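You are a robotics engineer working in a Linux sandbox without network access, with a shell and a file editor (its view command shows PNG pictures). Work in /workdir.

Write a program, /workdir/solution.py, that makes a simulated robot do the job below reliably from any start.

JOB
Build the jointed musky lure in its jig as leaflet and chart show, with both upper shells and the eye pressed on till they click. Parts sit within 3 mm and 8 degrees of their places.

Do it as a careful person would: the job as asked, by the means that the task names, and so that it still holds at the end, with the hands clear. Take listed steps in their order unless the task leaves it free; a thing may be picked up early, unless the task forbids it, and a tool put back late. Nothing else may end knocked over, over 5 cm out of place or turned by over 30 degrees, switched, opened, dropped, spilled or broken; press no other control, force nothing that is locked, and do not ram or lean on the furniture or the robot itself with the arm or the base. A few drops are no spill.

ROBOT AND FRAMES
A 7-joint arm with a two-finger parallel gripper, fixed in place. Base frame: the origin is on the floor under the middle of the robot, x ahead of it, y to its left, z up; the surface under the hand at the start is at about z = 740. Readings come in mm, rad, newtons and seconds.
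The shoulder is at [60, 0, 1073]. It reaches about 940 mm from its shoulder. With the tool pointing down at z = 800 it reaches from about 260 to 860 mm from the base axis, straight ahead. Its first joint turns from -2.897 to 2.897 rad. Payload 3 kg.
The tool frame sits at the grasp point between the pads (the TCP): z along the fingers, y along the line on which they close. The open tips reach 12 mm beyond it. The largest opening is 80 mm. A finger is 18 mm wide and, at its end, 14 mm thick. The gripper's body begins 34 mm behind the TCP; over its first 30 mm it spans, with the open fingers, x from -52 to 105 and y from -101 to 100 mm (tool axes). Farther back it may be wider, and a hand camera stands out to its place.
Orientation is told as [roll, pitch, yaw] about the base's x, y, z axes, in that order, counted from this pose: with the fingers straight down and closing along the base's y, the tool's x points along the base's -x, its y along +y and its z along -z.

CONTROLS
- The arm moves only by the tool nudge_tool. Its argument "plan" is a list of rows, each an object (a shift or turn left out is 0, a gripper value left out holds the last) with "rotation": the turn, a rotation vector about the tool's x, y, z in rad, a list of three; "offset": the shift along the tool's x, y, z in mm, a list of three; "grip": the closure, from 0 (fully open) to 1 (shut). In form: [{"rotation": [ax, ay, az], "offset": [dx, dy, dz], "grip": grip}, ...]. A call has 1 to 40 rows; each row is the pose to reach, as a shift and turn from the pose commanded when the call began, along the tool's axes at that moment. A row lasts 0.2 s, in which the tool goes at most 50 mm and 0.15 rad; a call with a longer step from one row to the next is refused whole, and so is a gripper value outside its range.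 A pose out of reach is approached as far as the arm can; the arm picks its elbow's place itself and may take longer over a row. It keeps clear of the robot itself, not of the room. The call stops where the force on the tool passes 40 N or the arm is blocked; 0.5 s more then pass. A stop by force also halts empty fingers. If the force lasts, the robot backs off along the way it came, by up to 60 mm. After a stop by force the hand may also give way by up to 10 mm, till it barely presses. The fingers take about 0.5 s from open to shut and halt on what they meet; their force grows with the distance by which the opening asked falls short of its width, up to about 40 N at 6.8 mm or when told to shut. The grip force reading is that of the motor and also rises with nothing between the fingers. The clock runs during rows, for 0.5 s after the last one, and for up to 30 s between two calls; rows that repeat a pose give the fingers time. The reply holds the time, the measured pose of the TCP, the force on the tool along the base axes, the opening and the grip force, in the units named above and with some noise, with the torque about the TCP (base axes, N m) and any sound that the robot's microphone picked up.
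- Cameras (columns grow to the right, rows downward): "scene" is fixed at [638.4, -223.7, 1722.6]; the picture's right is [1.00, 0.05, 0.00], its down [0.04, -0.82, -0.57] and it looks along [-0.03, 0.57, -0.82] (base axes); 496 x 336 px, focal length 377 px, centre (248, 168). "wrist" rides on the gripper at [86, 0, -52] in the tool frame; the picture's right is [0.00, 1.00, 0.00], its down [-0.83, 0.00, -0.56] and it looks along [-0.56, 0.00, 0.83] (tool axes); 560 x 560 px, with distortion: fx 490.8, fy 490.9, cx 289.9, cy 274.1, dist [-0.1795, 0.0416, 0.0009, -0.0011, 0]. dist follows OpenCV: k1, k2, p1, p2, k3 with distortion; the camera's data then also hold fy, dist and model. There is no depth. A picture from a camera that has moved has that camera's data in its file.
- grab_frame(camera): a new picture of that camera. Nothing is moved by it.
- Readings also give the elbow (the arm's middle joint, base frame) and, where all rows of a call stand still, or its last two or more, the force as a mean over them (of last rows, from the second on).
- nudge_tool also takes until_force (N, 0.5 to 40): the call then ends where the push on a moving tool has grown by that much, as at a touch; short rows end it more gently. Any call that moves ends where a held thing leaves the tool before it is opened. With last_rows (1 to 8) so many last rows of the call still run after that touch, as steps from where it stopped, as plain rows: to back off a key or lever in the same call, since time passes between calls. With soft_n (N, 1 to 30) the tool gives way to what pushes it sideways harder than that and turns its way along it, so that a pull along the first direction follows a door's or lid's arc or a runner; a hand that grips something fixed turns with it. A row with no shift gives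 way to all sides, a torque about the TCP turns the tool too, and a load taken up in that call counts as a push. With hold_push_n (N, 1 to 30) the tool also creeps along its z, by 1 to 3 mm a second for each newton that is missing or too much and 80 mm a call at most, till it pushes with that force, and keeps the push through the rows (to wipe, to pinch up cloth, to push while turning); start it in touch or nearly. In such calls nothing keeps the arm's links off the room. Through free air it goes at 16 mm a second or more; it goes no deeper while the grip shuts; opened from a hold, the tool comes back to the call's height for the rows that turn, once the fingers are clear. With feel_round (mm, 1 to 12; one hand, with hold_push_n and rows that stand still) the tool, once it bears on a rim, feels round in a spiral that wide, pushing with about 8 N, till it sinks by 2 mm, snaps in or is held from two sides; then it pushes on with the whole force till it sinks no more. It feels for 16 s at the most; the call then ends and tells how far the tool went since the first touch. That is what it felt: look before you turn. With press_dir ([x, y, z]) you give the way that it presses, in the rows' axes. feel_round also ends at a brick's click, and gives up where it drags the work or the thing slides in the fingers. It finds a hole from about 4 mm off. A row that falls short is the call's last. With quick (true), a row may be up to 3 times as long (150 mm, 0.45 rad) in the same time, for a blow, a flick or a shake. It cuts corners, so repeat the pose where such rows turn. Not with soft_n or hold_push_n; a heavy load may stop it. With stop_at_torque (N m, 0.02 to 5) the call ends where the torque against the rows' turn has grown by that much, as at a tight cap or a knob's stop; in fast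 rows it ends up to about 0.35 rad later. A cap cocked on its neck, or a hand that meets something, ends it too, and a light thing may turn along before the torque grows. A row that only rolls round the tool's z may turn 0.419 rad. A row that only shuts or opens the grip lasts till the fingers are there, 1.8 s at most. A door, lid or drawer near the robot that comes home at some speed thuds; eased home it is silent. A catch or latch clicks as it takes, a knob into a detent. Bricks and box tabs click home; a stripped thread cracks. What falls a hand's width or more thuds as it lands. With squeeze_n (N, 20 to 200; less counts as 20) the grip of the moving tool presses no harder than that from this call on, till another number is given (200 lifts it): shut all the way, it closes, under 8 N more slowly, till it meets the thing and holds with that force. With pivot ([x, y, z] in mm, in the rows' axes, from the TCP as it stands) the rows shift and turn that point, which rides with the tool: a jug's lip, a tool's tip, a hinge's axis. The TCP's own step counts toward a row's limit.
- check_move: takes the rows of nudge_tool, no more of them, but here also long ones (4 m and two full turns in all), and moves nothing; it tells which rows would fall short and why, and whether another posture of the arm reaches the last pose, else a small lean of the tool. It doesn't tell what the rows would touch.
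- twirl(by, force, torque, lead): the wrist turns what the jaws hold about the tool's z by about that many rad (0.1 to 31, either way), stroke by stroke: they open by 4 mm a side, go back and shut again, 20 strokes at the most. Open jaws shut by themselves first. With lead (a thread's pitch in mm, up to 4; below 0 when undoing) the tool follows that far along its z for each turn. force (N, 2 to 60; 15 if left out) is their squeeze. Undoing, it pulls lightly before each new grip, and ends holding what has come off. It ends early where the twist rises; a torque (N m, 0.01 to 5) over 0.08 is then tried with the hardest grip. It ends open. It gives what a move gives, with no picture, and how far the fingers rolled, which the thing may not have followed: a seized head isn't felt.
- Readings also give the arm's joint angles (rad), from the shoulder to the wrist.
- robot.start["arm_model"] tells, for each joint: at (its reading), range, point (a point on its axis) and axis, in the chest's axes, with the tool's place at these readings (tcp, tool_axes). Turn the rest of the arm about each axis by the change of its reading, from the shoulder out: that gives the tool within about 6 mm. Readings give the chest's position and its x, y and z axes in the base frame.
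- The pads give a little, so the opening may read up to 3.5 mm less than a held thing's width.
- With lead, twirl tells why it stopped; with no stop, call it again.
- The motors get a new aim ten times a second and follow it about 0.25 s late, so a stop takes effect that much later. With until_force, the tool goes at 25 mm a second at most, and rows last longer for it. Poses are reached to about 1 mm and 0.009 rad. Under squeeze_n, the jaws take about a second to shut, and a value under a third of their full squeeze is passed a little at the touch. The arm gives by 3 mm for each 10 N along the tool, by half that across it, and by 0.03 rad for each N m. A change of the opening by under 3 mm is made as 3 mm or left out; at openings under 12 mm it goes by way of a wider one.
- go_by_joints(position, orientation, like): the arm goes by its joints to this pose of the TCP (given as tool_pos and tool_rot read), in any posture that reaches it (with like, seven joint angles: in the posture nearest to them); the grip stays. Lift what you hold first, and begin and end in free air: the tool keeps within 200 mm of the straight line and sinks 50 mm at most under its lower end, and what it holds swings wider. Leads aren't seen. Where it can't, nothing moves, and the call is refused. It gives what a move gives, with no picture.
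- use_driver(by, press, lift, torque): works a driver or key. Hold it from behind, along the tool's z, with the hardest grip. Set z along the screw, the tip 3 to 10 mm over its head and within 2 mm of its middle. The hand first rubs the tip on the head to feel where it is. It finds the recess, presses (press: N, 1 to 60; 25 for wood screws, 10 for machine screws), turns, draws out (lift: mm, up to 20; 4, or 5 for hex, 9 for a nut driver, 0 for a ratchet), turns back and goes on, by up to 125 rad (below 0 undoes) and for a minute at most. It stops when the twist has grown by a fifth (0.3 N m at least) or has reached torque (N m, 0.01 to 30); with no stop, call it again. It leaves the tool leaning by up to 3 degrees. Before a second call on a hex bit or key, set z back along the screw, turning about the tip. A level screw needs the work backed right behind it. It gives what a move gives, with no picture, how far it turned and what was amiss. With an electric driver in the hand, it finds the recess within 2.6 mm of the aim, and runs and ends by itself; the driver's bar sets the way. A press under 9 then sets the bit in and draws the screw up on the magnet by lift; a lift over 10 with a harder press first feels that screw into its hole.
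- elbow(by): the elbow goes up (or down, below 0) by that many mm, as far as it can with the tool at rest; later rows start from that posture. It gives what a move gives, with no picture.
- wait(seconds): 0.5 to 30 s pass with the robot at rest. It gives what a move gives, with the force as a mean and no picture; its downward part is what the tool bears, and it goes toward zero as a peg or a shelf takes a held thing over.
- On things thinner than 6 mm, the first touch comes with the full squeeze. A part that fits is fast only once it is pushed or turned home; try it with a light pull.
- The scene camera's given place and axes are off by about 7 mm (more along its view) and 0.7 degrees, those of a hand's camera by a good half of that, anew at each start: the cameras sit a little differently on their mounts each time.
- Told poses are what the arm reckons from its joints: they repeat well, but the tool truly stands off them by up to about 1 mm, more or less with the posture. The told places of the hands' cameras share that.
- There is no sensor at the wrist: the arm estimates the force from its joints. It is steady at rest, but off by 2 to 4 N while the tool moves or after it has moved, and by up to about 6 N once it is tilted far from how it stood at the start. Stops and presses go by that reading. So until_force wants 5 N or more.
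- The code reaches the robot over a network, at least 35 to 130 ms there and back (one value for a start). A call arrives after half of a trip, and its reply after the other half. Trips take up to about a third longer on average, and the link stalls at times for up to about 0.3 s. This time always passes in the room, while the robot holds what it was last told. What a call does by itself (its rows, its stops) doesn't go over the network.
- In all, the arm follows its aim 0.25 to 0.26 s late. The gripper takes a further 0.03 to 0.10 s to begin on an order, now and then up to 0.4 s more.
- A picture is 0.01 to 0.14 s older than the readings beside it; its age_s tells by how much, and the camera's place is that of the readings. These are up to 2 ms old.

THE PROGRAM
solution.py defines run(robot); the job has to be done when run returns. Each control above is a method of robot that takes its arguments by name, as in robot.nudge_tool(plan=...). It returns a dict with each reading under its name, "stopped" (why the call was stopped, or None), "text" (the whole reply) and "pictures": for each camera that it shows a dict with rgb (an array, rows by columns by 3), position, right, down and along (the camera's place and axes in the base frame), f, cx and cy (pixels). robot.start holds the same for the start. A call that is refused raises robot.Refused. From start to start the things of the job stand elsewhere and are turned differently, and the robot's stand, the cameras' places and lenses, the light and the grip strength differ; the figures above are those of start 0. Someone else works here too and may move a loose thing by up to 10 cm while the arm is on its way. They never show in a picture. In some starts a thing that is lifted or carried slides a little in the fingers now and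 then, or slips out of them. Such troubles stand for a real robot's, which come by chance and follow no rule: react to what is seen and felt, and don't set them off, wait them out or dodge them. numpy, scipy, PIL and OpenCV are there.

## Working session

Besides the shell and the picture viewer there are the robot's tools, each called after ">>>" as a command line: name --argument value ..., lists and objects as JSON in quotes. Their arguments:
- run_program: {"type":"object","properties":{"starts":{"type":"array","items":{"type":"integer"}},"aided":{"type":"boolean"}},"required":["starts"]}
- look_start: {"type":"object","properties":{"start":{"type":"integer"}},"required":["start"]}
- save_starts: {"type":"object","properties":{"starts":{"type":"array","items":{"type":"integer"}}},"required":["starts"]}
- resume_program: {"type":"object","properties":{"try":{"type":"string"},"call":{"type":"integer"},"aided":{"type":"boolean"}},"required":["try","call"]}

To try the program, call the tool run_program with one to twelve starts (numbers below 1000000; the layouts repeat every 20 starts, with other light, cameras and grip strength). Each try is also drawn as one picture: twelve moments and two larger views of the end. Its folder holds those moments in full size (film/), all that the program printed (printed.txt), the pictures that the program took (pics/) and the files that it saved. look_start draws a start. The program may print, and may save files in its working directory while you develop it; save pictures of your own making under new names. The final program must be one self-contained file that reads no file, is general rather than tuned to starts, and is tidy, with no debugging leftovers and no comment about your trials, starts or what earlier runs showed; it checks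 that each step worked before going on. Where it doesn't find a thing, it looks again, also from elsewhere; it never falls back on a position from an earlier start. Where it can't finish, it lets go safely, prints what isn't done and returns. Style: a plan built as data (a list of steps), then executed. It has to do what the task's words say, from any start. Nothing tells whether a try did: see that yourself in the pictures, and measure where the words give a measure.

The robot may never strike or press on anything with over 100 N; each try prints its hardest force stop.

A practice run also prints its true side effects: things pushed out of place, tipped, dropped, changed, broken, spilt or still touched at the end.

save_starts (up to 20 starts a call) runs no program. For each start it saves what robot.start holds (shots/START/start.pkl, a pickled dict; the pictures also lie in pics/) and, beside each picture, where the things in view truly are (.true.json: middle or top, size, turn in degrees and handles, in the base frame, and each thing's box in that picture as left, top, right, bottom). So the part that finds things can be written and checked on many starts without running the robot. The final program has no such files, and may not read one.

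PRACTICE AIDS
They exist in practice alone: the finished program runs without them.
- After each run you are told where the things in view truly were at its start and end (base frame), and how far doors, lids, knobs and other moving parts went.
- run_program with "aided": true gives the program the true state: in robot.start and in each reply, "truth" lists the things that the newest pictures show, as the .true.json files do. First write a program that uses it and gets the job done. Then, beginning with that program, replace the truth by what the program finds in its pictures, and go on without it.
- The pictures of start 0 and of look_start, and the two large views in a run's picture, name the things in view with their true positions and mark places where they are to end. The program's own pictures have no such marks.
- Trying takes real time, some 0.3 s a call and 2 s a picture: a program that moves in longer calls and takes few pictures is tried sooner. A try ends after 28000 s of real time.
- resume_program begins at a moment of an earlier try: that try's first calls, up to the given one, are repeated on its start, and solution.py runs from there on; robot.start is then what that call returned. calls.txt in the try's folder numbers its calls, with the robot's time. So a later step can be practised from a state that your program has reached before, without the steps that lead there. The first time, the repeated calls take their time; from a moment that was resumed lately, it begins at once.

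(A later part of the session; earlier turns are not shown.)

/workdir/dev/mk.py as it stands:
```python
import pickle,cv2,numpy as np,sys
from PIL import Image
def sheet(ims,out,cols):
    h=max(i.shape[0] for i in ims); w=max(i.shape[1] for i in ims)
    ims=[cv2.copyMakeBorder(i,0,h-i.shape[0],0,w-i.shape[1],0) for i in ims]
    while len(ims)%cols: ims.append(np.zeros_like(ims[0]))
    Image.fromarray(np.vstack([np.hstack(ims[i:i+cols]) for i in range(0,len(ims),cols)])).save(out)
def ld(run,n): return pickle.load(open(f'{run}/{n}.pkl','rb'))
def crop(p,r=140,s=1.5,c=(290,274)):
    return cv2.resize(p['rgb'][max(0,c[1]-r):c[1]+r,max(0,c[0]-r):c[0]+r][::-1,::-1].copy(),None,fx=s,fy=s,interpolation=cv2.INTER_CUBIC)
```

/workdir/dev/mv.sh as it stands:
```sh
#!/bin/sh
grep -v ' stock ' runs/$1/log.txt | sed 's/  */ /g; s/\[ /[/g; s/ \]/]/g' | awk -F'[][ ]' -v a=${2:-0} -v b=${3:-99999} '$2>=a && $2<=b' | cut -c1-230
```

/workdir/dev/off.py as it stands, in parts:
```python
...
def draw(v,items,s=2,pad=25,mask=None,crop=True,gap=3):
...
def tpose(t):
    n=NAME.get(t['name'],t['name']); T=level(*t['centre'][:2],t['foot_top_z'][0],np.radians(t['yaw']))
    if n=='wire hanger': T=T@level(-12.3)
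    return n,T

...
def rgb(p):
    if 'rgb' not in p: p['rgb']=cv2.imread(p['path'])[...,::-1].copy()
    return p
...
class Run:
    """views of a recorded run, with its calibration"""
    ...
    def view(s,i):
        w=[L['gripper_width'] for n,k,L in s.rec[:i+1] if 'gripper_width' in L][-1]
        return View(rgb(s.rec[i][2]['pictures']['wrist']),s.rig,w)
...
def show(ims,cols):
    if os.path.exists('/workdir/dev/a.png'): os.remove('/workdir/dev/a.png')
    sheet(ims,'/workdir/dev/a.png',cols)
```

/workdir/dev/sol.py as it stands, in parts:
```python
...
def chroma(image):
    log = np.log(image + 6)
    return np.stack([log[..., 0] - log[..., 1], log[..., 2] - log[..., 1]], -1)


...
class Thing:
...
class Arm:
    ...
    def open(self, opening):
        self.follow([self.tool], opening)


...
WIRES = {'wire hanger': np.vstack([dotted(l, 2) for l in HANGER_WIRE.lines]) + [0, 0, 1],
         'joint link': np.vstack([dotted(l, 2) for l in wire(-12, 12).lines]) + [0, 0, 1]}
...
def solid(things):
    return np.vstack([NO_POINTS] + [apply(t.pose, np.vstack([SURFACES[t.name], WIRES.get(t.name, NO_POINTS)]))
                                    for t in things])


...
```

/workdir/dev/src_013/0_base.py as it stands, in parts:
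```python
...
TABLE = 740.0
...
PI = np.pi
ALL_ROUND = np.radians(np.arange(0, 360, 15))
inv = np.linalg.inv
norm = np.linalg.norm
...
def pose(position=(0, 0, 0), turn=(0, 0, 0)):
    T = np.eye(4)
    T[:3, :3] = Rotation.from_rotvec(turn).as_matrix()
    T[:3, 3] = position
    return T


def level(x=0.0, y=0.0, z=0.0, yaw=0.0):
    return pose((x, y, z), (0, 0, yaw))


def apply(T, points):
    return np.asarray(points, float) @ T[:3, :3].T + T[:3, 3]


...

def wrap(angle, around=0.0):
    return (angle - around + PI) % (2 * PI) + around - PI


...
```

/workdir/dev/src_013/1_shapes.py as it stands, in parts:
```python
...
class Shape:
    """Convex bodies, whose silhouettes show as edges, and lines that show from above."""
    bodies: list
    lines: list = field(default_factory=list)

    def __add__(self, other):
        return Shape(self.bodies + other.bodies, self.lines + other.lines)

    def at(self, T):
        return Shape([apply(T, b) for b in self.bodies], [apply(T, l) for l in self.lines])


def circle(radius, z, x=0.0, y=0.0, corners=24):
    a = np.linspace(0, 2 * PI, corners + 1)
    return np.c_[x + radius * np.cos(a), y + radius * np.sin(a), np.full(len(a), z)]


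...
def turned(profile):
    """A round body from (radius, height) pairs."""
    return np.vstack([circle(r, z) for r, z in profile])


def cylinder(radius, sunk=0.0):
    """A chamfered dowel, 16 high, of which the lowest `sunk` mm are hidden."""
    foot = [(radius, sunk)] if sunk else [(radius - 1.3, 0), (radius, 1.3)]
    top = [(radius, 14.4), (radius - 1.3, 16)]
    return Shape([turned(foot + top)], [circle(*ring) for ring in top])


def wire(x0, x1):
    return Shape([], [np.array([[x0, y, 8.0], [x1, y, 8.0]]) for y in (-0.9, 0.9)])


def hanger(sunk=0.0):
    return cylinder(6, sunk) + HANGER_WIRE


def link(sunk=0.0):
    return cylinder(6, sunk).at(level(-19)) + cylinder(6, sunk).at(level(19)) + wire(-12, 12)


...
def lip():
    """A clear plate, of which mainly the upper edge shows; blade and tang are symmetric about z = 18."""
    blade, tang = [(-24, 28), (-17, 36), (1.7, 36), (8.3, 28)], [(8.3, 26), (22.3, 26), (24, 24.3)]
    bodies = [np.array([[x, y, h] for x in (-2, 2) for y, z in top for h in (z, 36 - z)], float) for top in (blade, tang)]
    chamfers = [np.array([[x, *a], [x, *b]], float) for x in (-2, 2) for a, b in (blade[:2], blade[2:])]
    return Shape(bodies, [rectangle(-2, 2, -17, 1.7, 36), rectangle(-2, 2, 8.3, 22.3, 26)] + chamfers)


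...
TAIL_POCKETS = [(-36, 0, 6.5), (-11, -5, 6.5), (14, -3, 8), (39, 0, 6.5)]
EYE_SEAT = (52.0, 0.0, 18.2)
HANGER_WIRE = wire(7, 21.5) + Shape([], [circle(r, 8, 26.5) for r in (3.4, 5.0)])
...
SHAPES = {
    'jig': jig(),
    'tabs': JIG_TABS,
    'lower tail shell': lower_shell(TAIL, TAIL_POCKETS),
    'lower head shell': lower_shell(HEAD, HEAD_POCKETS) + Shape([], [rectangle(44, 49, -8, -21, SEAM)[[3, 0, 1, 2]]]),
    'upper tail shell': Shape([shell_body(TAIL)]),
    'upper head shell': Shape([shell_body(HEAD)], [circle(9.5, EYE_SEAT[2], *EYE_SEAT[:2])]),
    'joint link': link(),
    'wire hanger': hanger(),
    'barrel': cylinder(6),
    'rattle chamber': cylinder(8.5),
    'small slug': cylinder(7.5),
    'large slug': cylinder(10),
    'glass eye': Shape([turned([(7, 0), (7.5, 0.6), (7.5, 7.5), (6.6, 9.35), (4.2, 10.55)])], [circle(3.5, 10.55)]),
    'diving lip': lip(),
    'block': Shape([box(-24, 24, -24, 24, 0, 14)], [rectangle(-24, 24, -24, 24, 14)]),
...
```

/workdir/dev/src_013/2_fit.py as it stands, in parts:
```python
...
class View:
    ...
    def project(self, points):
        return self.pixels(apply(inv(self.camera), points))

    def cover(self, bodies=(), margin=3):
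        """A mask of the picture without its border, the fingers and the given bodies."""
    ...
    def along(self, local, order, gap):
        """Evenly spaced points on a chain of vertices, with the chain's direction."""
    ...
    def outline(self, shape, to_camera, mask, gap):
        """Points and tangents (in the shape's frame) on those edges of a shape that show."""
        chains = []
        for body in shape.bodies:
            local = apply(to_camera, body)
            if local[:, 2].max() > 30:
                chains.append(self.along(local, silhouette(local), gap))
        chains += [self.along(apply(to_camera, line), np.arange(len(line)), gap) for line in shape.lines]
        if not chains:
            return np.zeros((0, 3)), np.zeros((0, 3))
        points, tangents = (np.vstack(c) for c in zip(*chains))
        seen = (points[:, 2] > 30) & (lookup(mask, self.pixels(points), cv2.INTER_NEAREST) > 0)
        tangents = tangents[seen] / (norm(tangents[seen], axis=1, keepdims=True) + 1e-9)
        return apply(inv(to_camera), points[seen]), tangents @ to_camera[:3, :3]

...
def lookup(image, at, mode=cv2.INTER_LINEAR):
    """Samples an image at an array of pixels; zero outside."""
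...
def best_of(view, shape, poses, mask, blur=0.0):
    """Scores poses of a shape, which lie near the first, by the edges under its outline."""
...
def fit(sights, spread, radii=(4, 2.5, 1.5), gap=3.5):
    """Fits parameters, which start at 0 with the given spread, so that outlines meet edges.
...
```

```bash
cd /workdir && dev/mv.sh 015_start1 22 80 | grep -v '  snap\| snap' | cut -c1-190; grep stock runs/015_start1/log.txt | head -4 | sed 's/array//g; s/np.float64//g' | cut -c1-700
```

```text
[22 35s] calibrated 0.85 [492.1 462.81] -44.97 [-0.72 0.5 -2.63] [-0.22 0.21 0.08] [86.49 0.02 -52.2] [0.7 -0.08 0.18]
[22 35s] mode 2
[22 35s] choose lower tail shell [374.64 711.92] cost 1.13 direct True open 60.4 [0. 0. 69.77]
[23 43s] mv [367.3 716.3 811.2] err [-1.6 -1.1 0.2] F [0.7, 0.0, -0.8] w 59.9 q 0.44 -1.04
[24 43s] look lower tail shell 0.84 moved [-0.02 -0.21] 0.01 | true [0.6 -0.3] dz 0.0 dyaw 0 tilt 0
[25 44s] mv [369.5 717.2 787.5] err [0.7 -0. -0.5] F [-1.0, 0.3, -0.7] w 59.9 q 0.43 -1.05
[26 46s] mv [368.7 717.1 756.1] err [-0.1 -0.1 0.1] F [-0.1, 1.3, 0.5] w 59.9 q 0.42 -1.05
[27 47s] mv [368.7 717.1 756.2] err [0. 0. 0.1] F [0.0, 1.3, 0.5] w 37.7 q 0.41 -1.05
[28 47s] shut 37.7 38.4 0.87 [0.23 -0.12 0.19] 0.18 | true [0.7 -0.5] dz 0.0 dyaw -0 tilt 0
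[29 48s] mv [368.6 717.5 776.2] err [0.1 0.3 0.2] F [0.3, 0.3, -2.6] w 37.7 q 0.42 -1.05
[30 55s] mv [431.8 522.4 802.3] err [-0.5 -0.2 0.3] F [0.1, 1.8, -1.1] w 37.7 q -0.13 1.65
[31 55s] in hand 0.8 0.87 [0.06 0.02 0.] 0.02 | true [-0.2 0.3] dz 0.4 dyaw 0 tilt 0
[32 57s] mv [432.7 522.4 786.] err [0.4 -0.1 0.] F [0.2, 0.6, -0.1] w 37.7 q -0.12 1.65
[33 60s] mv [432.3 523. 768.3] err [-0. 0.5 8.3] F [0.7, 1.1, -0.7] w 37.7 q -0.12 1.65 stopped in row 12: the force on the tool passed its limit at 40 N (the readings are from after the sto
[33 60s] proud 0.32 [-0.36 0.29]
[34 61s] mv [432.3 523.3 768.] err [0. 0.3 -0.3] F [0.8, 0.8, -1.0] w 45.9 q -0.11 1.65
[35 62s] mv [431.7 522.5 823.1] err [-0.6 -0.3 0.1] F [0.8, 0.0, -1.3] w 45.9 q -0.13 1.66
[36 62s] check lower tail shell 0.81 [-0.12 0.19] -0.38 | true [0.3 -0.2] dz 0.0 dyaw -0 tilt 0
[37 68s] mv [-45.3 416.8 1014.1] err [0.7 0.1 -0.9] F [1.3, 1.9, -1.0] w 79.5 q 0.35 -0.1
[39 70s] mv [81.7 428.2 1015.] err [-0.2 -1.2 -0.] F [-0.7, 1.3, -0.8] w 79.5 q 0.23 -0.07
[41 72s] mv [207.3 403.2 1015.8] err [-0.5 -0.6 0.8] F [-1.1, 0.6, -0.6] w 79.5 q 0.12 -0.02
[43 75s] mv [320.2 342. 1015.1] err [-0.3 -0.1 0.1] F [-1.5, 1.5, -0.7] w 79.5 q -0.06 0.01
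[45 77s] mv [409.6 249.6 1015.] err [-0.4 -0.2 -0.] F [-0.8, 1.6, -1.0] w 79.5 q -0.17 0.05
[47 79s] mv [467.5 134.8 1014.9] err [-0.7 -0.4 -0.1] F [-0.8, 1.7, -1.3] w 79.5 q -0.29 0.08
[49 81s] mv [489.4 8.4 1014.2] err [-0.5 -0.1 -0.8] F [0.2, 1.9, -0.7] w 79.5 q -0.45 0.13
[51 86s] mv [651.4 -106.6 1014.8] err [1.1 0.9 -0.2] F [-1.7, 0.9, -1.4] w 79.5 q -0.57 -0.11
[53 89s] mv [656.9 56.6 1015.8] err [-0.4 -0.2 0.8] F [0.5, -1.1, -1.4] w 79.5 q -0.42 -0.07
[55 91s] mv [618.2 216.6 1016.2] err [-1.2 -0.3 1.2] F [0.2, -0.3, -1.4] w 79.5 q -0.33 -0.06
[57 94s] mv [540. 360.5 1015.6] err [0.5 -0.1 0.6] F [1.6, 1.2, -0.6] w 79.5 q -0.18 -0.04
[59 96s] mv [423.1 477.6 1014.8] err [-0.4 0.3 -0.2] F [1.0, -0.5, -1.3] w 79.5 q -0.03 0.01
[61 98s] mv [279.4 556.9 1016.3] err [-0.9 -1.2 1.3] F [1.3, 1.0, -2.2] w 79.5 q 0.12 0.01
[63 101s] mv [120.3 596.6 1015.] err [-0.1 -0.3 -0.] F [1.1, 0.6, -0.9] w 79.5 q 0.19 0.04
[65 103s] mv [-43.1 590.2 1015.8] err [0.8 -0.7 0.8] F [1.9, 1.0, -1.0] w 79.5 q 0.35 0.06
[67 106s] mv [-200.6 540.1 1014.3] err [-0.1 -0.4 -0.7] F [1.9, 1.2, -0.7] w 79.5 q 0.5 0.09
[69 114s] mv [-183. 287.8 1014.6] err [-11.5 38.8 -0.4] F [-0.7, 1.0, -0.8] w 79.5 q 1.99 0.91 out of reach, approached as far as the arm can: row 8 (row 8: the arm would meet the robot's bo
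[69 114s] TROUBLE the arm does not get there
[70 116s] mv [-183.5 287.8 1039.8] err [-0.5 0. 0.2] F [0.4, -0.2, -1.8] w 79.5 q 2.05 0.92
[71 118s] mv [-152.8 252. 949.9] err [0.1 -0.1 -0.1] F [-0.7, 1.1, -0.5] w 79.5 q 1.81 0.92
[73 118s] elbow [279. 234. 1136.] [279.0, 234.0, 1136.0] [0.567, 1.433, 1.815, 2.578, -1.056, 1.77, 0.916]
[74 121s] mv [-45.5 417.1 1015.1] err [0.5 0.4 0.1] F [0.6, -0.6, -0.5] w 79.5 q 1.92 0.87
[76 123s] mv [81.6 429.1 1014.8] err [-0.3 -0.3 -0.2] F [-0.7, 0.3, -1.1] w 79.5 q 1.92 0.87
[78 126s] mv [207.8 404. 1015.3] err [-0. 0.2 0.3] F [-1.8, 0.1, -0.7] w 79.5 q 1.93 0.89
[80 128s] mv [320.5 342.1 1015.2] err [-0. 0. 0.2] F [-0.9, 1.2, -1.4] w 79.5 q 1.93 0.88
[22 35s] stock [('upper tail shell', ([798., 336.]), 0.96), ('lower tail shell', ([375., 712.]), 0.85), ('block with lip', ([610., 525.]), 0.68), ('joint link', ([549., 608.]), 0.78), ('wire hanger', ([504., 596.]), 0.69), ('wire hanger', ([292., 614.]), 0.67), ('wire hanger', ([124., 727.]), 0.68), ('wire hanger', ([300., 787.]), 0.69), ('glass eye', ([577., 242.]), 0.88), ('rattle chamber', ([393., 384.]), 0.8), ('large slug', ([667., 227.]), 0.81), ('small slug', ([730., 295.]), 0.8)]
[50 81s] stock [('upper tail shell', ([798., 335.]), 0.96), ('upper head shell', ([408., 205.]), 0.8), ('block with lip', ([610., 525.]), 0.66), ('joint link', ([549., 608.]), 0.77), ('wire hanger', ([504., 596.]), 0.73), ('wire hanger', ([292., 614.]), 0.7), ('wire hanger', ([124., 728.]), 0.68), ('wire hanger', ([300., 787.]), 0.75), ('glass eye', ([577., 242.]), 0.88), ('rattle chamber', ([393., 384.]), 0.76), ('large slug', ([667., 226.]), 0.82), ('small slug', ([730., 295.]), 0.84)]
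[68 106s] stock [('upper tail shell', ([797., 336.]), 0.94), ('block with lip', ([611., 525.]), 0.73), ('joint link', ([550., 608.]), 0.74), ('wire hanger', ([1150.,   64.]), 0.33), ('wire hanger', ([504., 597.]), 0.67), ('wire hanger', ([292., 615.]), 0.58), ('wire hanger', ([124., 728.]), 0.65), ('wire hanger', ([300., 788.]), 0.68), ('glass eye', ([578., 242.]), 0.89), ('large slug', ([667., 226.]), 0.65), ('small slug', ([730., 295.]), 0.79)]
[72 118s] stock []
```

```bash
cd /workdir
cat > dev/drops.py <<'E'
import sys; sys.path.insert(0,'/workdir/dev')
from off import *
def drops(runs=('015_start1','015_start4','015_start7','015_start8')):
    for run in runs:
        R=Run(run); f=open(R.dir+'/drops.pkl','rb'); earlier=[]
        while True:
            try: part,guess,a,b,known=pickle.load(f)
            except EOFError: break
            idx=[i for i in range(a+1,b+1) if R.rec[i][0]=='grab_frame']
            ts={}
            for i in idx:
                for t in R.rec[i][2].get('truth') or []:
                    ts[(tpose(t)[0],tuple(np.round(np.array(t['centre'])/8)))]=t
            yield run,R,part,guess,idx,[Thing(*k) for k in known],list(ts.values())
if __name__=='__main__':
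    ims=[]
    for run,R,part,guess,idx,known,ts in drops():
        if part==sys.argv[1]:
            for i in idx[1:]: ims.append(rgb(R.rec[i][2]['pictures']['wrist'])['rgb'][::-1,::-1][60:500,60:500].copy())
    show(ims,4)
E
python3 dev/drops.py 'diving lip'; python3 - <<'E'
import json,glob,numpy as np
rs=[]
for f in sorted(glob.glob('/workdir/shots/*/pics/*scene.true.json')):
    d=json.load(open(f)); d=d if isinstance(d,list) else d.get('things',d)
    for t in d:
        if t['name'] in('leaflet','lure chart'): continue
        c=np.array(t['centre'][:2])-[60,0]; rs.append((np.hypot(*c),np.degrees(np.arctan2(c[1],c[0])),t['name']))
r=np.array([a[:2] for a in rs]); print(len(r),r.min(0),r.max(0)); print(sorted(rs)[:6])
E
```

```text
254 [403.03101618  -2.64001042] [884.87343728  87.58534348]
[(np.float64(403.0310161761747), np.float64(30.57366363534628), 'upper head shell'), (np.float64(414.40077220005276), np.float64(36.75928817029212), 'lower head shell'), (np.float64(422.6121153019634), np.float64(53.5639475750141), 'joint link'), (np.float64(423.70980635335786), np.float64(61.68092716955592), 'wire hanger'), (np.float64(429.6347285776605), np.float64(66.83643135210818), 'lower head shell'), (np.float64(435.59843893200537), np.float64(45.5580581267716), 'joint link')]
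```

View /workdir/dev/a.png

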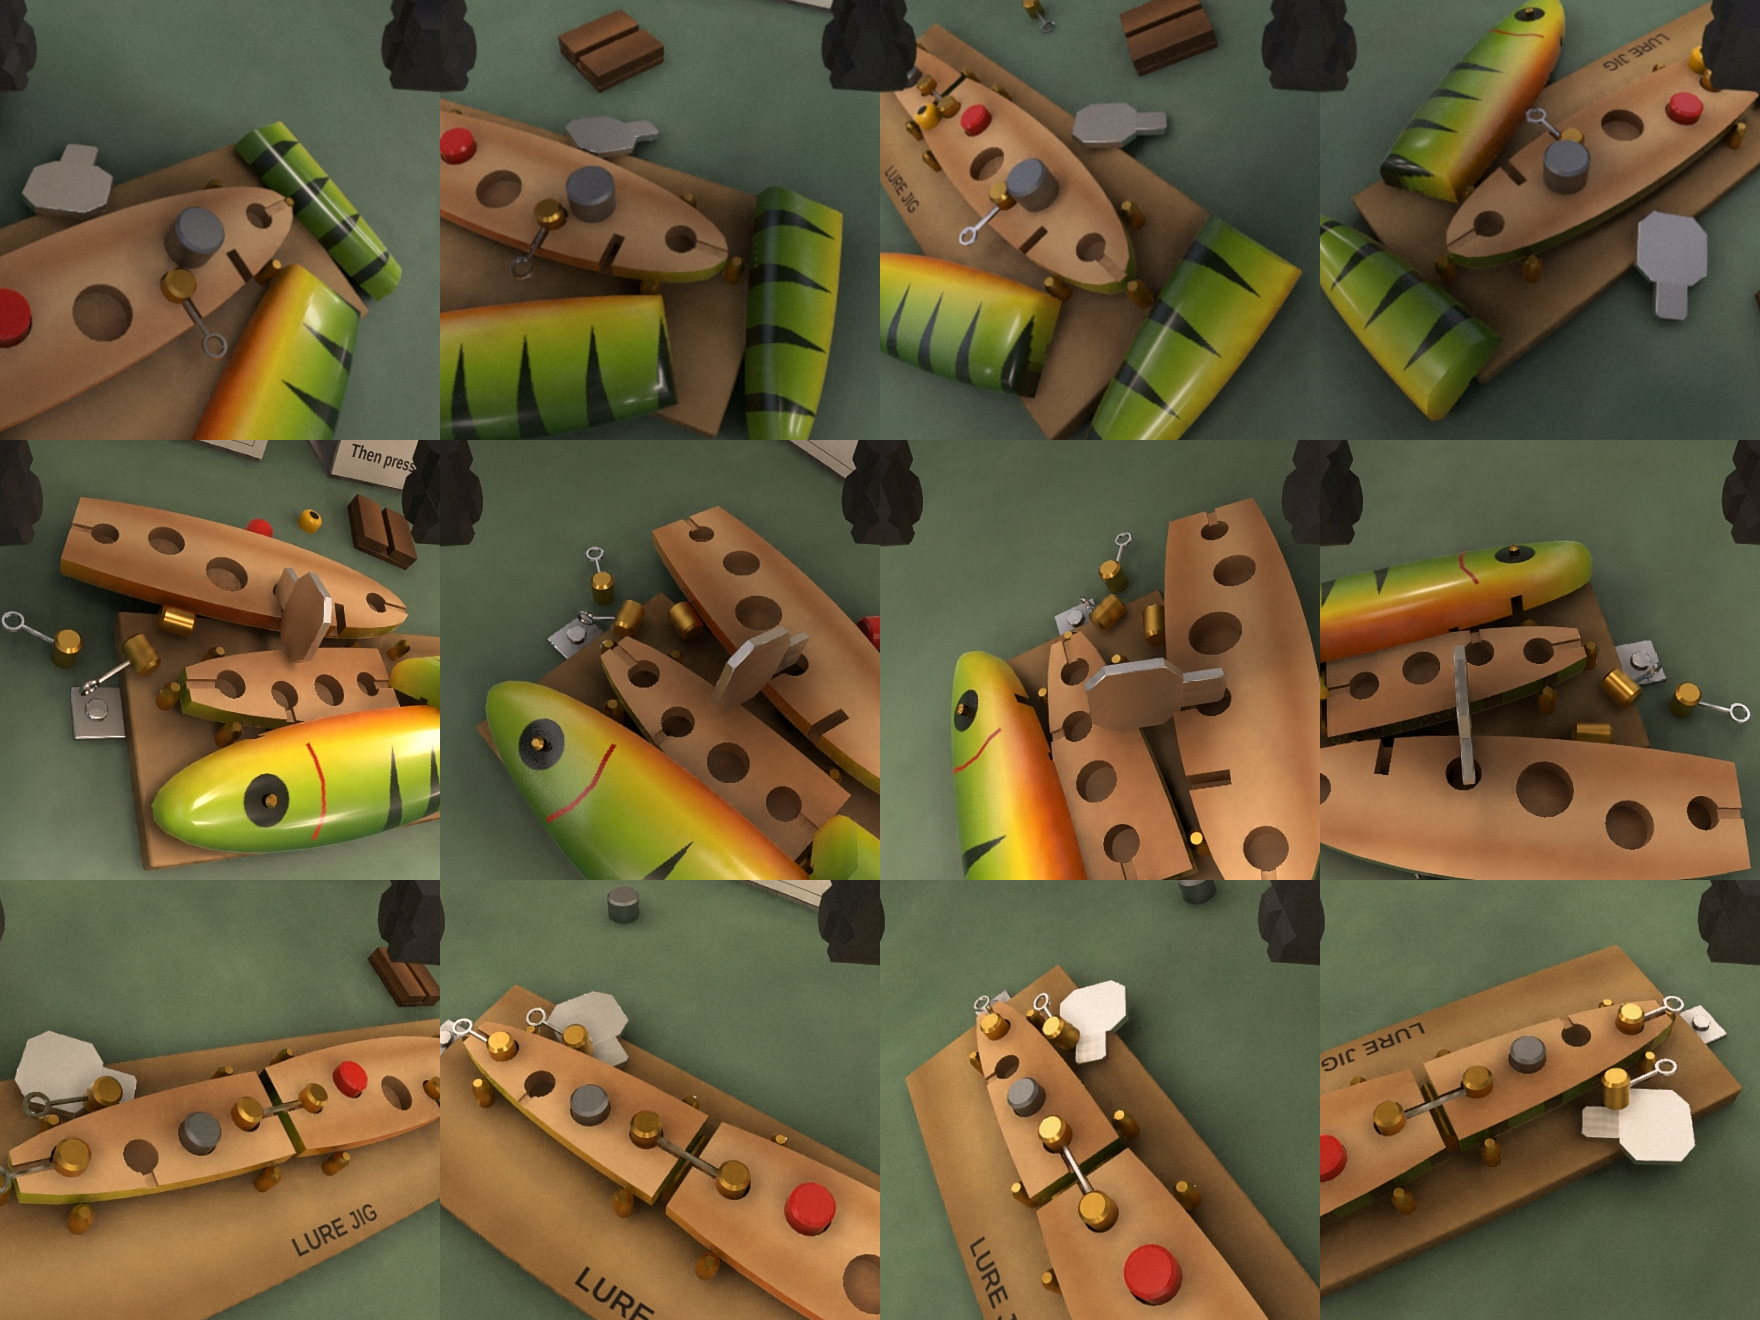

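```bash
cd /workdir && python3 - <<'E'
p='/workdir/src/1_shapes.py'; s=open(p).read()
s=s.replace('''    """Convex bodies, whose silhouettes show as edges, and lines that show from above."""
    bodies: list
    lines: list = field(default_factory=list)

    def __add__(self, other):
        return Shape(self.bodies + other.bodies, self.lines + other.lines)

    def at(self, T):
        return Shape([apply(T, b) for b in self.bodies], [apply(T, l) for l in self.lines])
''','''    """Convex bodies, whose silhouettes show as edges, and lines that show from above or from below."""
    bodies: list
    lines: list = field(default_factory=list)
    below: list = field(default_factory=list)

    def __add__(self, other):
        return Shape(self.bodies + other.bodies, self.lines + other.lines, self.below + other.below)

    def at(self, T):
        return Shape(*([apply(T, points) for points in group] for group in (self.bodies, self.lines, self.below)))

    def two_sided(self):
        """The same from below as from above, for a part that is 16 high."""
        return Shape(self.bodies, self.lines, [line * [1, 1, -1] + [0, 0, 16] for line in self.lines])

    @property
    def middle(self):
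        points = np.vstack(self.bodies)
        return (points.min(0) + points.max(0)) / 2
''')
s=s.replace('''"""A clear plate, of which mainly the upper edge shows;''','''"""A polished plate, of which mainly the upper edge shows;''')
s=s.replace("""    'joint link': link(),
    'wire hanger': hanger(),
    'barrel': cylinder(6),
    'rattle chamber': cylinder(8.5),
    'small slug': cylinder(7.5),
    'large slug': cylinder(10),
    'glass eye': Shape([turned([(7, 0), (7.5, 0.6), (7.5, 7.5), (6.6, 9.35), (4.2, 10.55)])], [circle(3.5, 10.55)]),
""","""    'joint link': link().two_sided(),
    'wire hanger': hanger().two_sided(),
    'barrel': cylinder(6).two_sided(),
    'rattle chamber': cylinder(8.5).two_sided(),
    'small slug': cylinder(7.5).two_sided(),
    'large slug': cylinder(10).two_sided(),
    'glass eye': Shape([turned(EYE_PROFILE)], [circle(3.5, 10.55)], [circle(7, 0)]),
""")
s=s.replace("EYE_SEAT = (","EYE_PROFILE = [(7, 0), (7.5, 0.6), (7.5, 7.5), (6.6, 9.35), (4.2, 10.55)]\nEYE_SEAT = (")
open(p,'w').write(s)
p='/workdir/src/2_fit.py'; s=open(p).read()
s=s.replace('''        chains += [self.along(apply(to_camera, line), np.arange(len(line)), gap) for line in shape.lines]
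''','''        lines = shape.lines if inv(to_camera)[2, 3] > 8 else shape.below
        chains += [self.along(apply(to_camera, line), np.arange(len(line)), gap) for line in lines]
''')
open(p,'w').write(s)
p='/workdir/src/0_base.py'; s=open(p).read()
s=s.replace('''def wrap(angle''','''def tilt_of(T):
    return np.arccos(np.clip(T[..., 2, 2], -1, 1))


def wrap(angle''')
open(p,'w').write(s)
E
cat > src/3_trace.py <<'E'
# ---------------------------------------------------------------- finding a part that has fallen

def tint(view, part, table_colour, known):
    """A picture of how well each pixel's colour speaks for the part; little where a known thing explains it."""
    red, blue = np.moveaxis(chroma(view.image) - table_colour, -1, 0)
    bodies = [b for t in known if 'lower' not in t.name for b in t.bodies()][1:]
    if 'shell' in part:
        match, bodies = (red > 0.24) | (blue < -0.25), [b for t in known for b in t.bodies()]
    elif part == 'rattle chamber':
        match = red > 0.9
    elif part == 'diving lip' or 'slug' in part:
        match = (red + blue > 0.18) & (red - blue < 0.35)
    else:
        match = (blue < -0.45) & (red > 0.1)
    likely = np.where(view.cover(), match * (0.3 + 0.7 * view.cover(bodies, 1)), 0.3)
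    return cv2.GaussianBlur(likely.astype(np.float32), (0, 0), 2)


def scattered(rng, count, shift, turn):
    poses = np.tile(np.eye(4), (count, 1, 1))
    poses[1:, :3, :3] = Rotation.from_rotvec(rng.normal(0, turn, (count - 1, 3))).as_matrix()
    poses[1:, :3, 3] = rng.normal(0, shift, (count - 1, 3))
    return poses


class Hunt:
    """A random search, in several views, for a part that may lie in any way near an expected pose."""

    def __init__(self, views, part, table_colour, known):
        self.views, self.part, self.rng = views, part, np.random.default_rng(0)
        self.masks = [v.cover() for v in views]
        self.tints = [tint(v, part, table_colour, known) for v in views]
        self.taken = solid(known)
        self.tree = cKDTree(self.taken[:, :2])
        core = SHAPES['barrel' if part in WIRES else part]
        self.centred = pose(-core.middle)
        self.shape = core.at(self.centred)
        corners = np.vstack(self.shape.bodies)
        self.size = norm(corners, axis=1).max()
        self.inside = corners[self.rng.integers(len(corners), size=(24, 2))].mean(1) * 0.9

    def colour(self, poses):
        """How well the colours suit each pose; nothing where there is no room for the part."""
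        points = self.inside @ poses[:, :3, :3].transpose(0, 2, 1) + poses[:, None, :3, 3]
        distance, nearest = self.tree.query(poses[:, :2, 3], 8)
        floor = np.where(distance < 4, self.taken[nearest, 2] - 4, TABLE).max(1)
        room = (poses[:, 2, 3] > floor) & (points[..., 2].min(1) > TABLE - 1)
        return room * np.mean([lookup(t, v.project(points)).mean(1) for v, t in zip(self.views, self.tints)], 0)

    def edges(self, shape, poses, blur=0):
        return np.mean([best_of(v, shape, poses, m, blur) for v, m in zip(self.views, self.masks)], 0)

    def seeds(self, expected, count=30000):
        if 'shell' in self.part:
            poses = expected @ inv(self.centred) @ scattered(self.rng, count, 30, [0.3, 0.2, 0.35])
            poses[::6] = poses[::6] @ pose(turn=(PI, 0, 0))
        else:
            poses = scattered(self.rng, count, 0, 2)
            poses[:, :2, 3] = expected[:2, 3] + self.rng.normal(0, 55, (count, 2))
        poses[:, 2, 3] = TABLE + self.rng.uniform(2, 45, count)
        return poses[np.argsort(-self.colour(poses))[:200]]

    def narrow(self, seeds):
        """Shakes the seeds less and less, and keeps fewer and fewer of them."""
        for shift in np.geomspace(3 + self.size / 12, 0.5, 9):
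            best = []
            for seed in seeds:
                poses = seed @ scattered(self.rng, min(600, 12000 // len(seeds)), shift, min(0.4, 1.8 * shift / self.size))
                scores = self.colour(poses) ** 0.5 * self.edges(self.shape, poses, min(4, round(shift)))
                best.append((scores.max(), poses[scores.argmax()]))
            seeds = [T for _, T in sorted(best, key=itemgetter(0))[int(0.4 * len(best)):]]
        return seeds

    def with_wire(self, barrel):
        """The hanger or link to which a barrel belongs."""
        offset = level(19 * (self.part == 'joint link'))
        rest = HANGER_WIRE if self.part == 'wire hanger' else wire(7, 31) + cylinder(6).at(level(38))
        fans = [barrel @ level(yaw=yaw) @ pose((0, 0, 8)) @ scattered(self.rng, 150, 0.4, 0.1) @ pose((0, 0, -8)) for yaw in ALL_ROUND]
        return np.vstack(fans)[np.argmax(np.concatenate([self.edges(rest.two_sided(), fan) for fan in fans]))] @ offset

    def refine(self, T):
        shape, middle = SHAPES[self.part], pose(SHAPES[self.part].middle)

        def moved(x):
            return T @ middle @ pose(x[:3], x[3:]) @ inv(middle)

        x, quality, _ = fit([(v, m, shape, lambda x, v: inv(v.camera) @ moved(x)) for v, m in zip(self.views, self.masks)],
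                            [2, 2, 2, 0.15, 0.15, 0.15], (5, 3, 2, 1.5))
        return Thing(self.part, moved(x), quality)

    def find(self, expected):
        poses = [T @ self.centred for T in self.narrow(self.seeds(expected))]
        things = [self.refine(self.with_wire(T) if self.part in WIRES else T) for T in poses]
        return max(things, key=lambda thing: thing.quality)
E
cat > dev/t28.py <<'E'
import sys; sys.path.insert(0,'/workdir/dev')
from drops import *
ims=[]; sel=sys.argv[1:] 
for n,(run,R,part,guess,idx,known,ts) in enumerate(drops()):
    if sel and str(n) not in sel and not any(a in part for a in sel if not a.isdigit()): continue
    views=[R.view(i) for i in idx]
    t0=time.time(); H=Hunt(views[1:],part,R.colour,known); th=H.find(guess)
    c=apply(th.pose,[12.3,0,8] if part=='wire hanger' else th.shape.middle+[0,0,2*(part=='upper head shell')])
    cand=[t for t in ts if tpose(t)[0]==part]; t=min(cand,key=lambda t:norm(c-t['centre'])) if cand else {'centre':c*0,'tilt':0}
    print(n,run[9:],part,'q %.2f col %.2f'%(th.quality,H.colour((th.pose@pose(th.shape.middle if part!='joint link' else [19,0,8]))[None])[0]),'err',(c-t['centre']).round(1),'tilt %.0f'%np.degrees(tilt_of(th.pose)),t['tilt'],'off guess %.0f'%norm((c-guess[:3,3])[:2]),'%.0fs'%(time.time()-t0),flush=True)
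    if sel: ims+=[cv2.resize(draw(v,[(th.shape,th.pose)],s=3,pad=35),(330,330)) for v in views[1:5]]
if sel: show(ims,4)
E
python3 dev/t28.py
```

```text
0 1 upper tail shell q 0.83 col 0.68 err [ 0.5 -0.4 -0.1] tilt 22 22 off guess 24 6s
1 1 large slug q 0.76 col 0.79 err [0.6 0.  0. ] tilt 0 0 off guess 40 5s
2 1 upper head shell q 0.63 col 0.89 err [0.8 0.4 0.2] tilt 14 13 off guess 51 9s
3 1 wire hanger q 0.62 col 0.91 err [ 0.7 -0.5  0. ] tilt 15 16 off guess 42 4s
4 1 glass eye q 0.74 col 0.73 err [ 0.4  0.6 -1.9] tilt 177 0 off guess 41 3s
5 1 diving lip q 0.50 col 0.99 err [ 0.7 -0.4  1.1] tilt 111 104 off guess 65 5s
6 1 wire hanger q 0.24 col 0.94 err [ 15.1 -33.6  -6.3] tilt 100 0 off guess 96 4s
7 4 large slug q 0.79 col 0.83 err [-0.4  0.7  0.4] tilt 1 0 off guess 81 5s
8 4 upper tail shell q 0.84 col 0.47 err [-0.2  1.   0.4] tilt 15 15 off guess 45 5s
9 4 rattle chamber q 0.80 col 0.99 err [519.1 387.3 760.4] tilt 0 0 off guess 61 4s
10 7 joint link q 0.73 col 0.88 err [-0.3 -0.2 -0.2] tilt 1 0 off guess 43 4s
11 7 large slug q 0.84 col 0.90 err [-1.1 -0.8  0.1] tilt 1 0 off guess 36 5s
12 7 wire hanger q 0.58 col 0.84 err [ 49.6 -19.4  -3. ] tilt 4 90 off guess 83 4s
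13 7 wire hanger q 0.58 col 0.85 err [ 47.4 -20.2  -3.2] tilt 3 90 off guess 76 4s
14 7 wire hanger q 0.72 col 0.91 err [-0.7 -1.   0.2] tilt 0 0 off guess 59 4s
15 7 rattle chamber q 0.75 col 0.82 err [-1.4 -0.3 -0.7] tilt 91 90 off guess 104 4s
16 7 small slug q 0.36 col 0.29 err [-127.2 -156.5   -3. ] tilt 143 90 off guess 6 3s
17 7 wire hanger q 0.60 col 0.85 err [ 47.6 -20.4  -2.9] tilt 5 90 off guess 68 4s
18 7 upper head shell q 0.73 col 0.32 err [-0.8 -0.4  0.2] tilt 19 18 off guess 59 7s
19 7 lower head shell q 0.79 col 0.89 err [-1.   0.  -0.8] tilt 5 5 off guess 64 12s
20 7 glass eye q 0.34 col 0.98 err [-207.4  -45.1   22.6] tilt 106 0 off guess 105 3s
21 7 upper tail shell q 0.31 col 0.86 err [-25.3 100.9  -4. ] tilt 26 39 off guess 73 4s
22 7 diving lip q 0.42 col 0.45 err [-4.9 -3.4 12.1] tilt 73 19 off guess 38 4s
23 8 wire hanger q 0.65 col 0.70 err [ 0.3  1.2 -0. ] tilt 180 0 off guess 40 4s
24 8 diving lip q 0.56 col 0.82 err [ 0.3  0.6 -0.4] tilt 88 90 off guess 51 5s
25 8 upper head shell q 0.80 col 0.90 err [0.6 1.7 0.1] tilt 17 17 off guess 58 7s
26 8 glass eye q 0.70 col 0.99 err [0.7 0.8 0.9] tilt 174 180 off guess 19 3s
27 8 large slug q 0.42 col 0.79 err [ 1.3  0.9 -1.1] tilt 3 90 off guess 62 4s
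28 8 upper tail shell q 0.82 col 1.00 err [1.3 1.5 0.3] tilt 179 180 off guess 38 5s
29 8 wire hanger q 0.58 col 0.90 err [ 0.3  0.3 -0.7] tilt 89 90 off guess 32 4s
```

```bash
cd /workdir && ls && wc -l src/*.py && cat build.sh
```

```text
build.sh
dev
pics
runs
shots
solution.py
src
start0
   77 src/0_base.py
  133 src/1_shapes.py
  231 src/2_fit.py
  227 src/3_find.py
   94 src/3_trace.py
  147 src/4_arm.py
  169 src/5_room.py
  515 src/6_job.py
 1593 total
#!/bin/sh
# ./build.sh [extra files appended for development]
cat src/[0-9]*.py > dev/sol.py
cat dev/sol.py "$@" > solution.py
```

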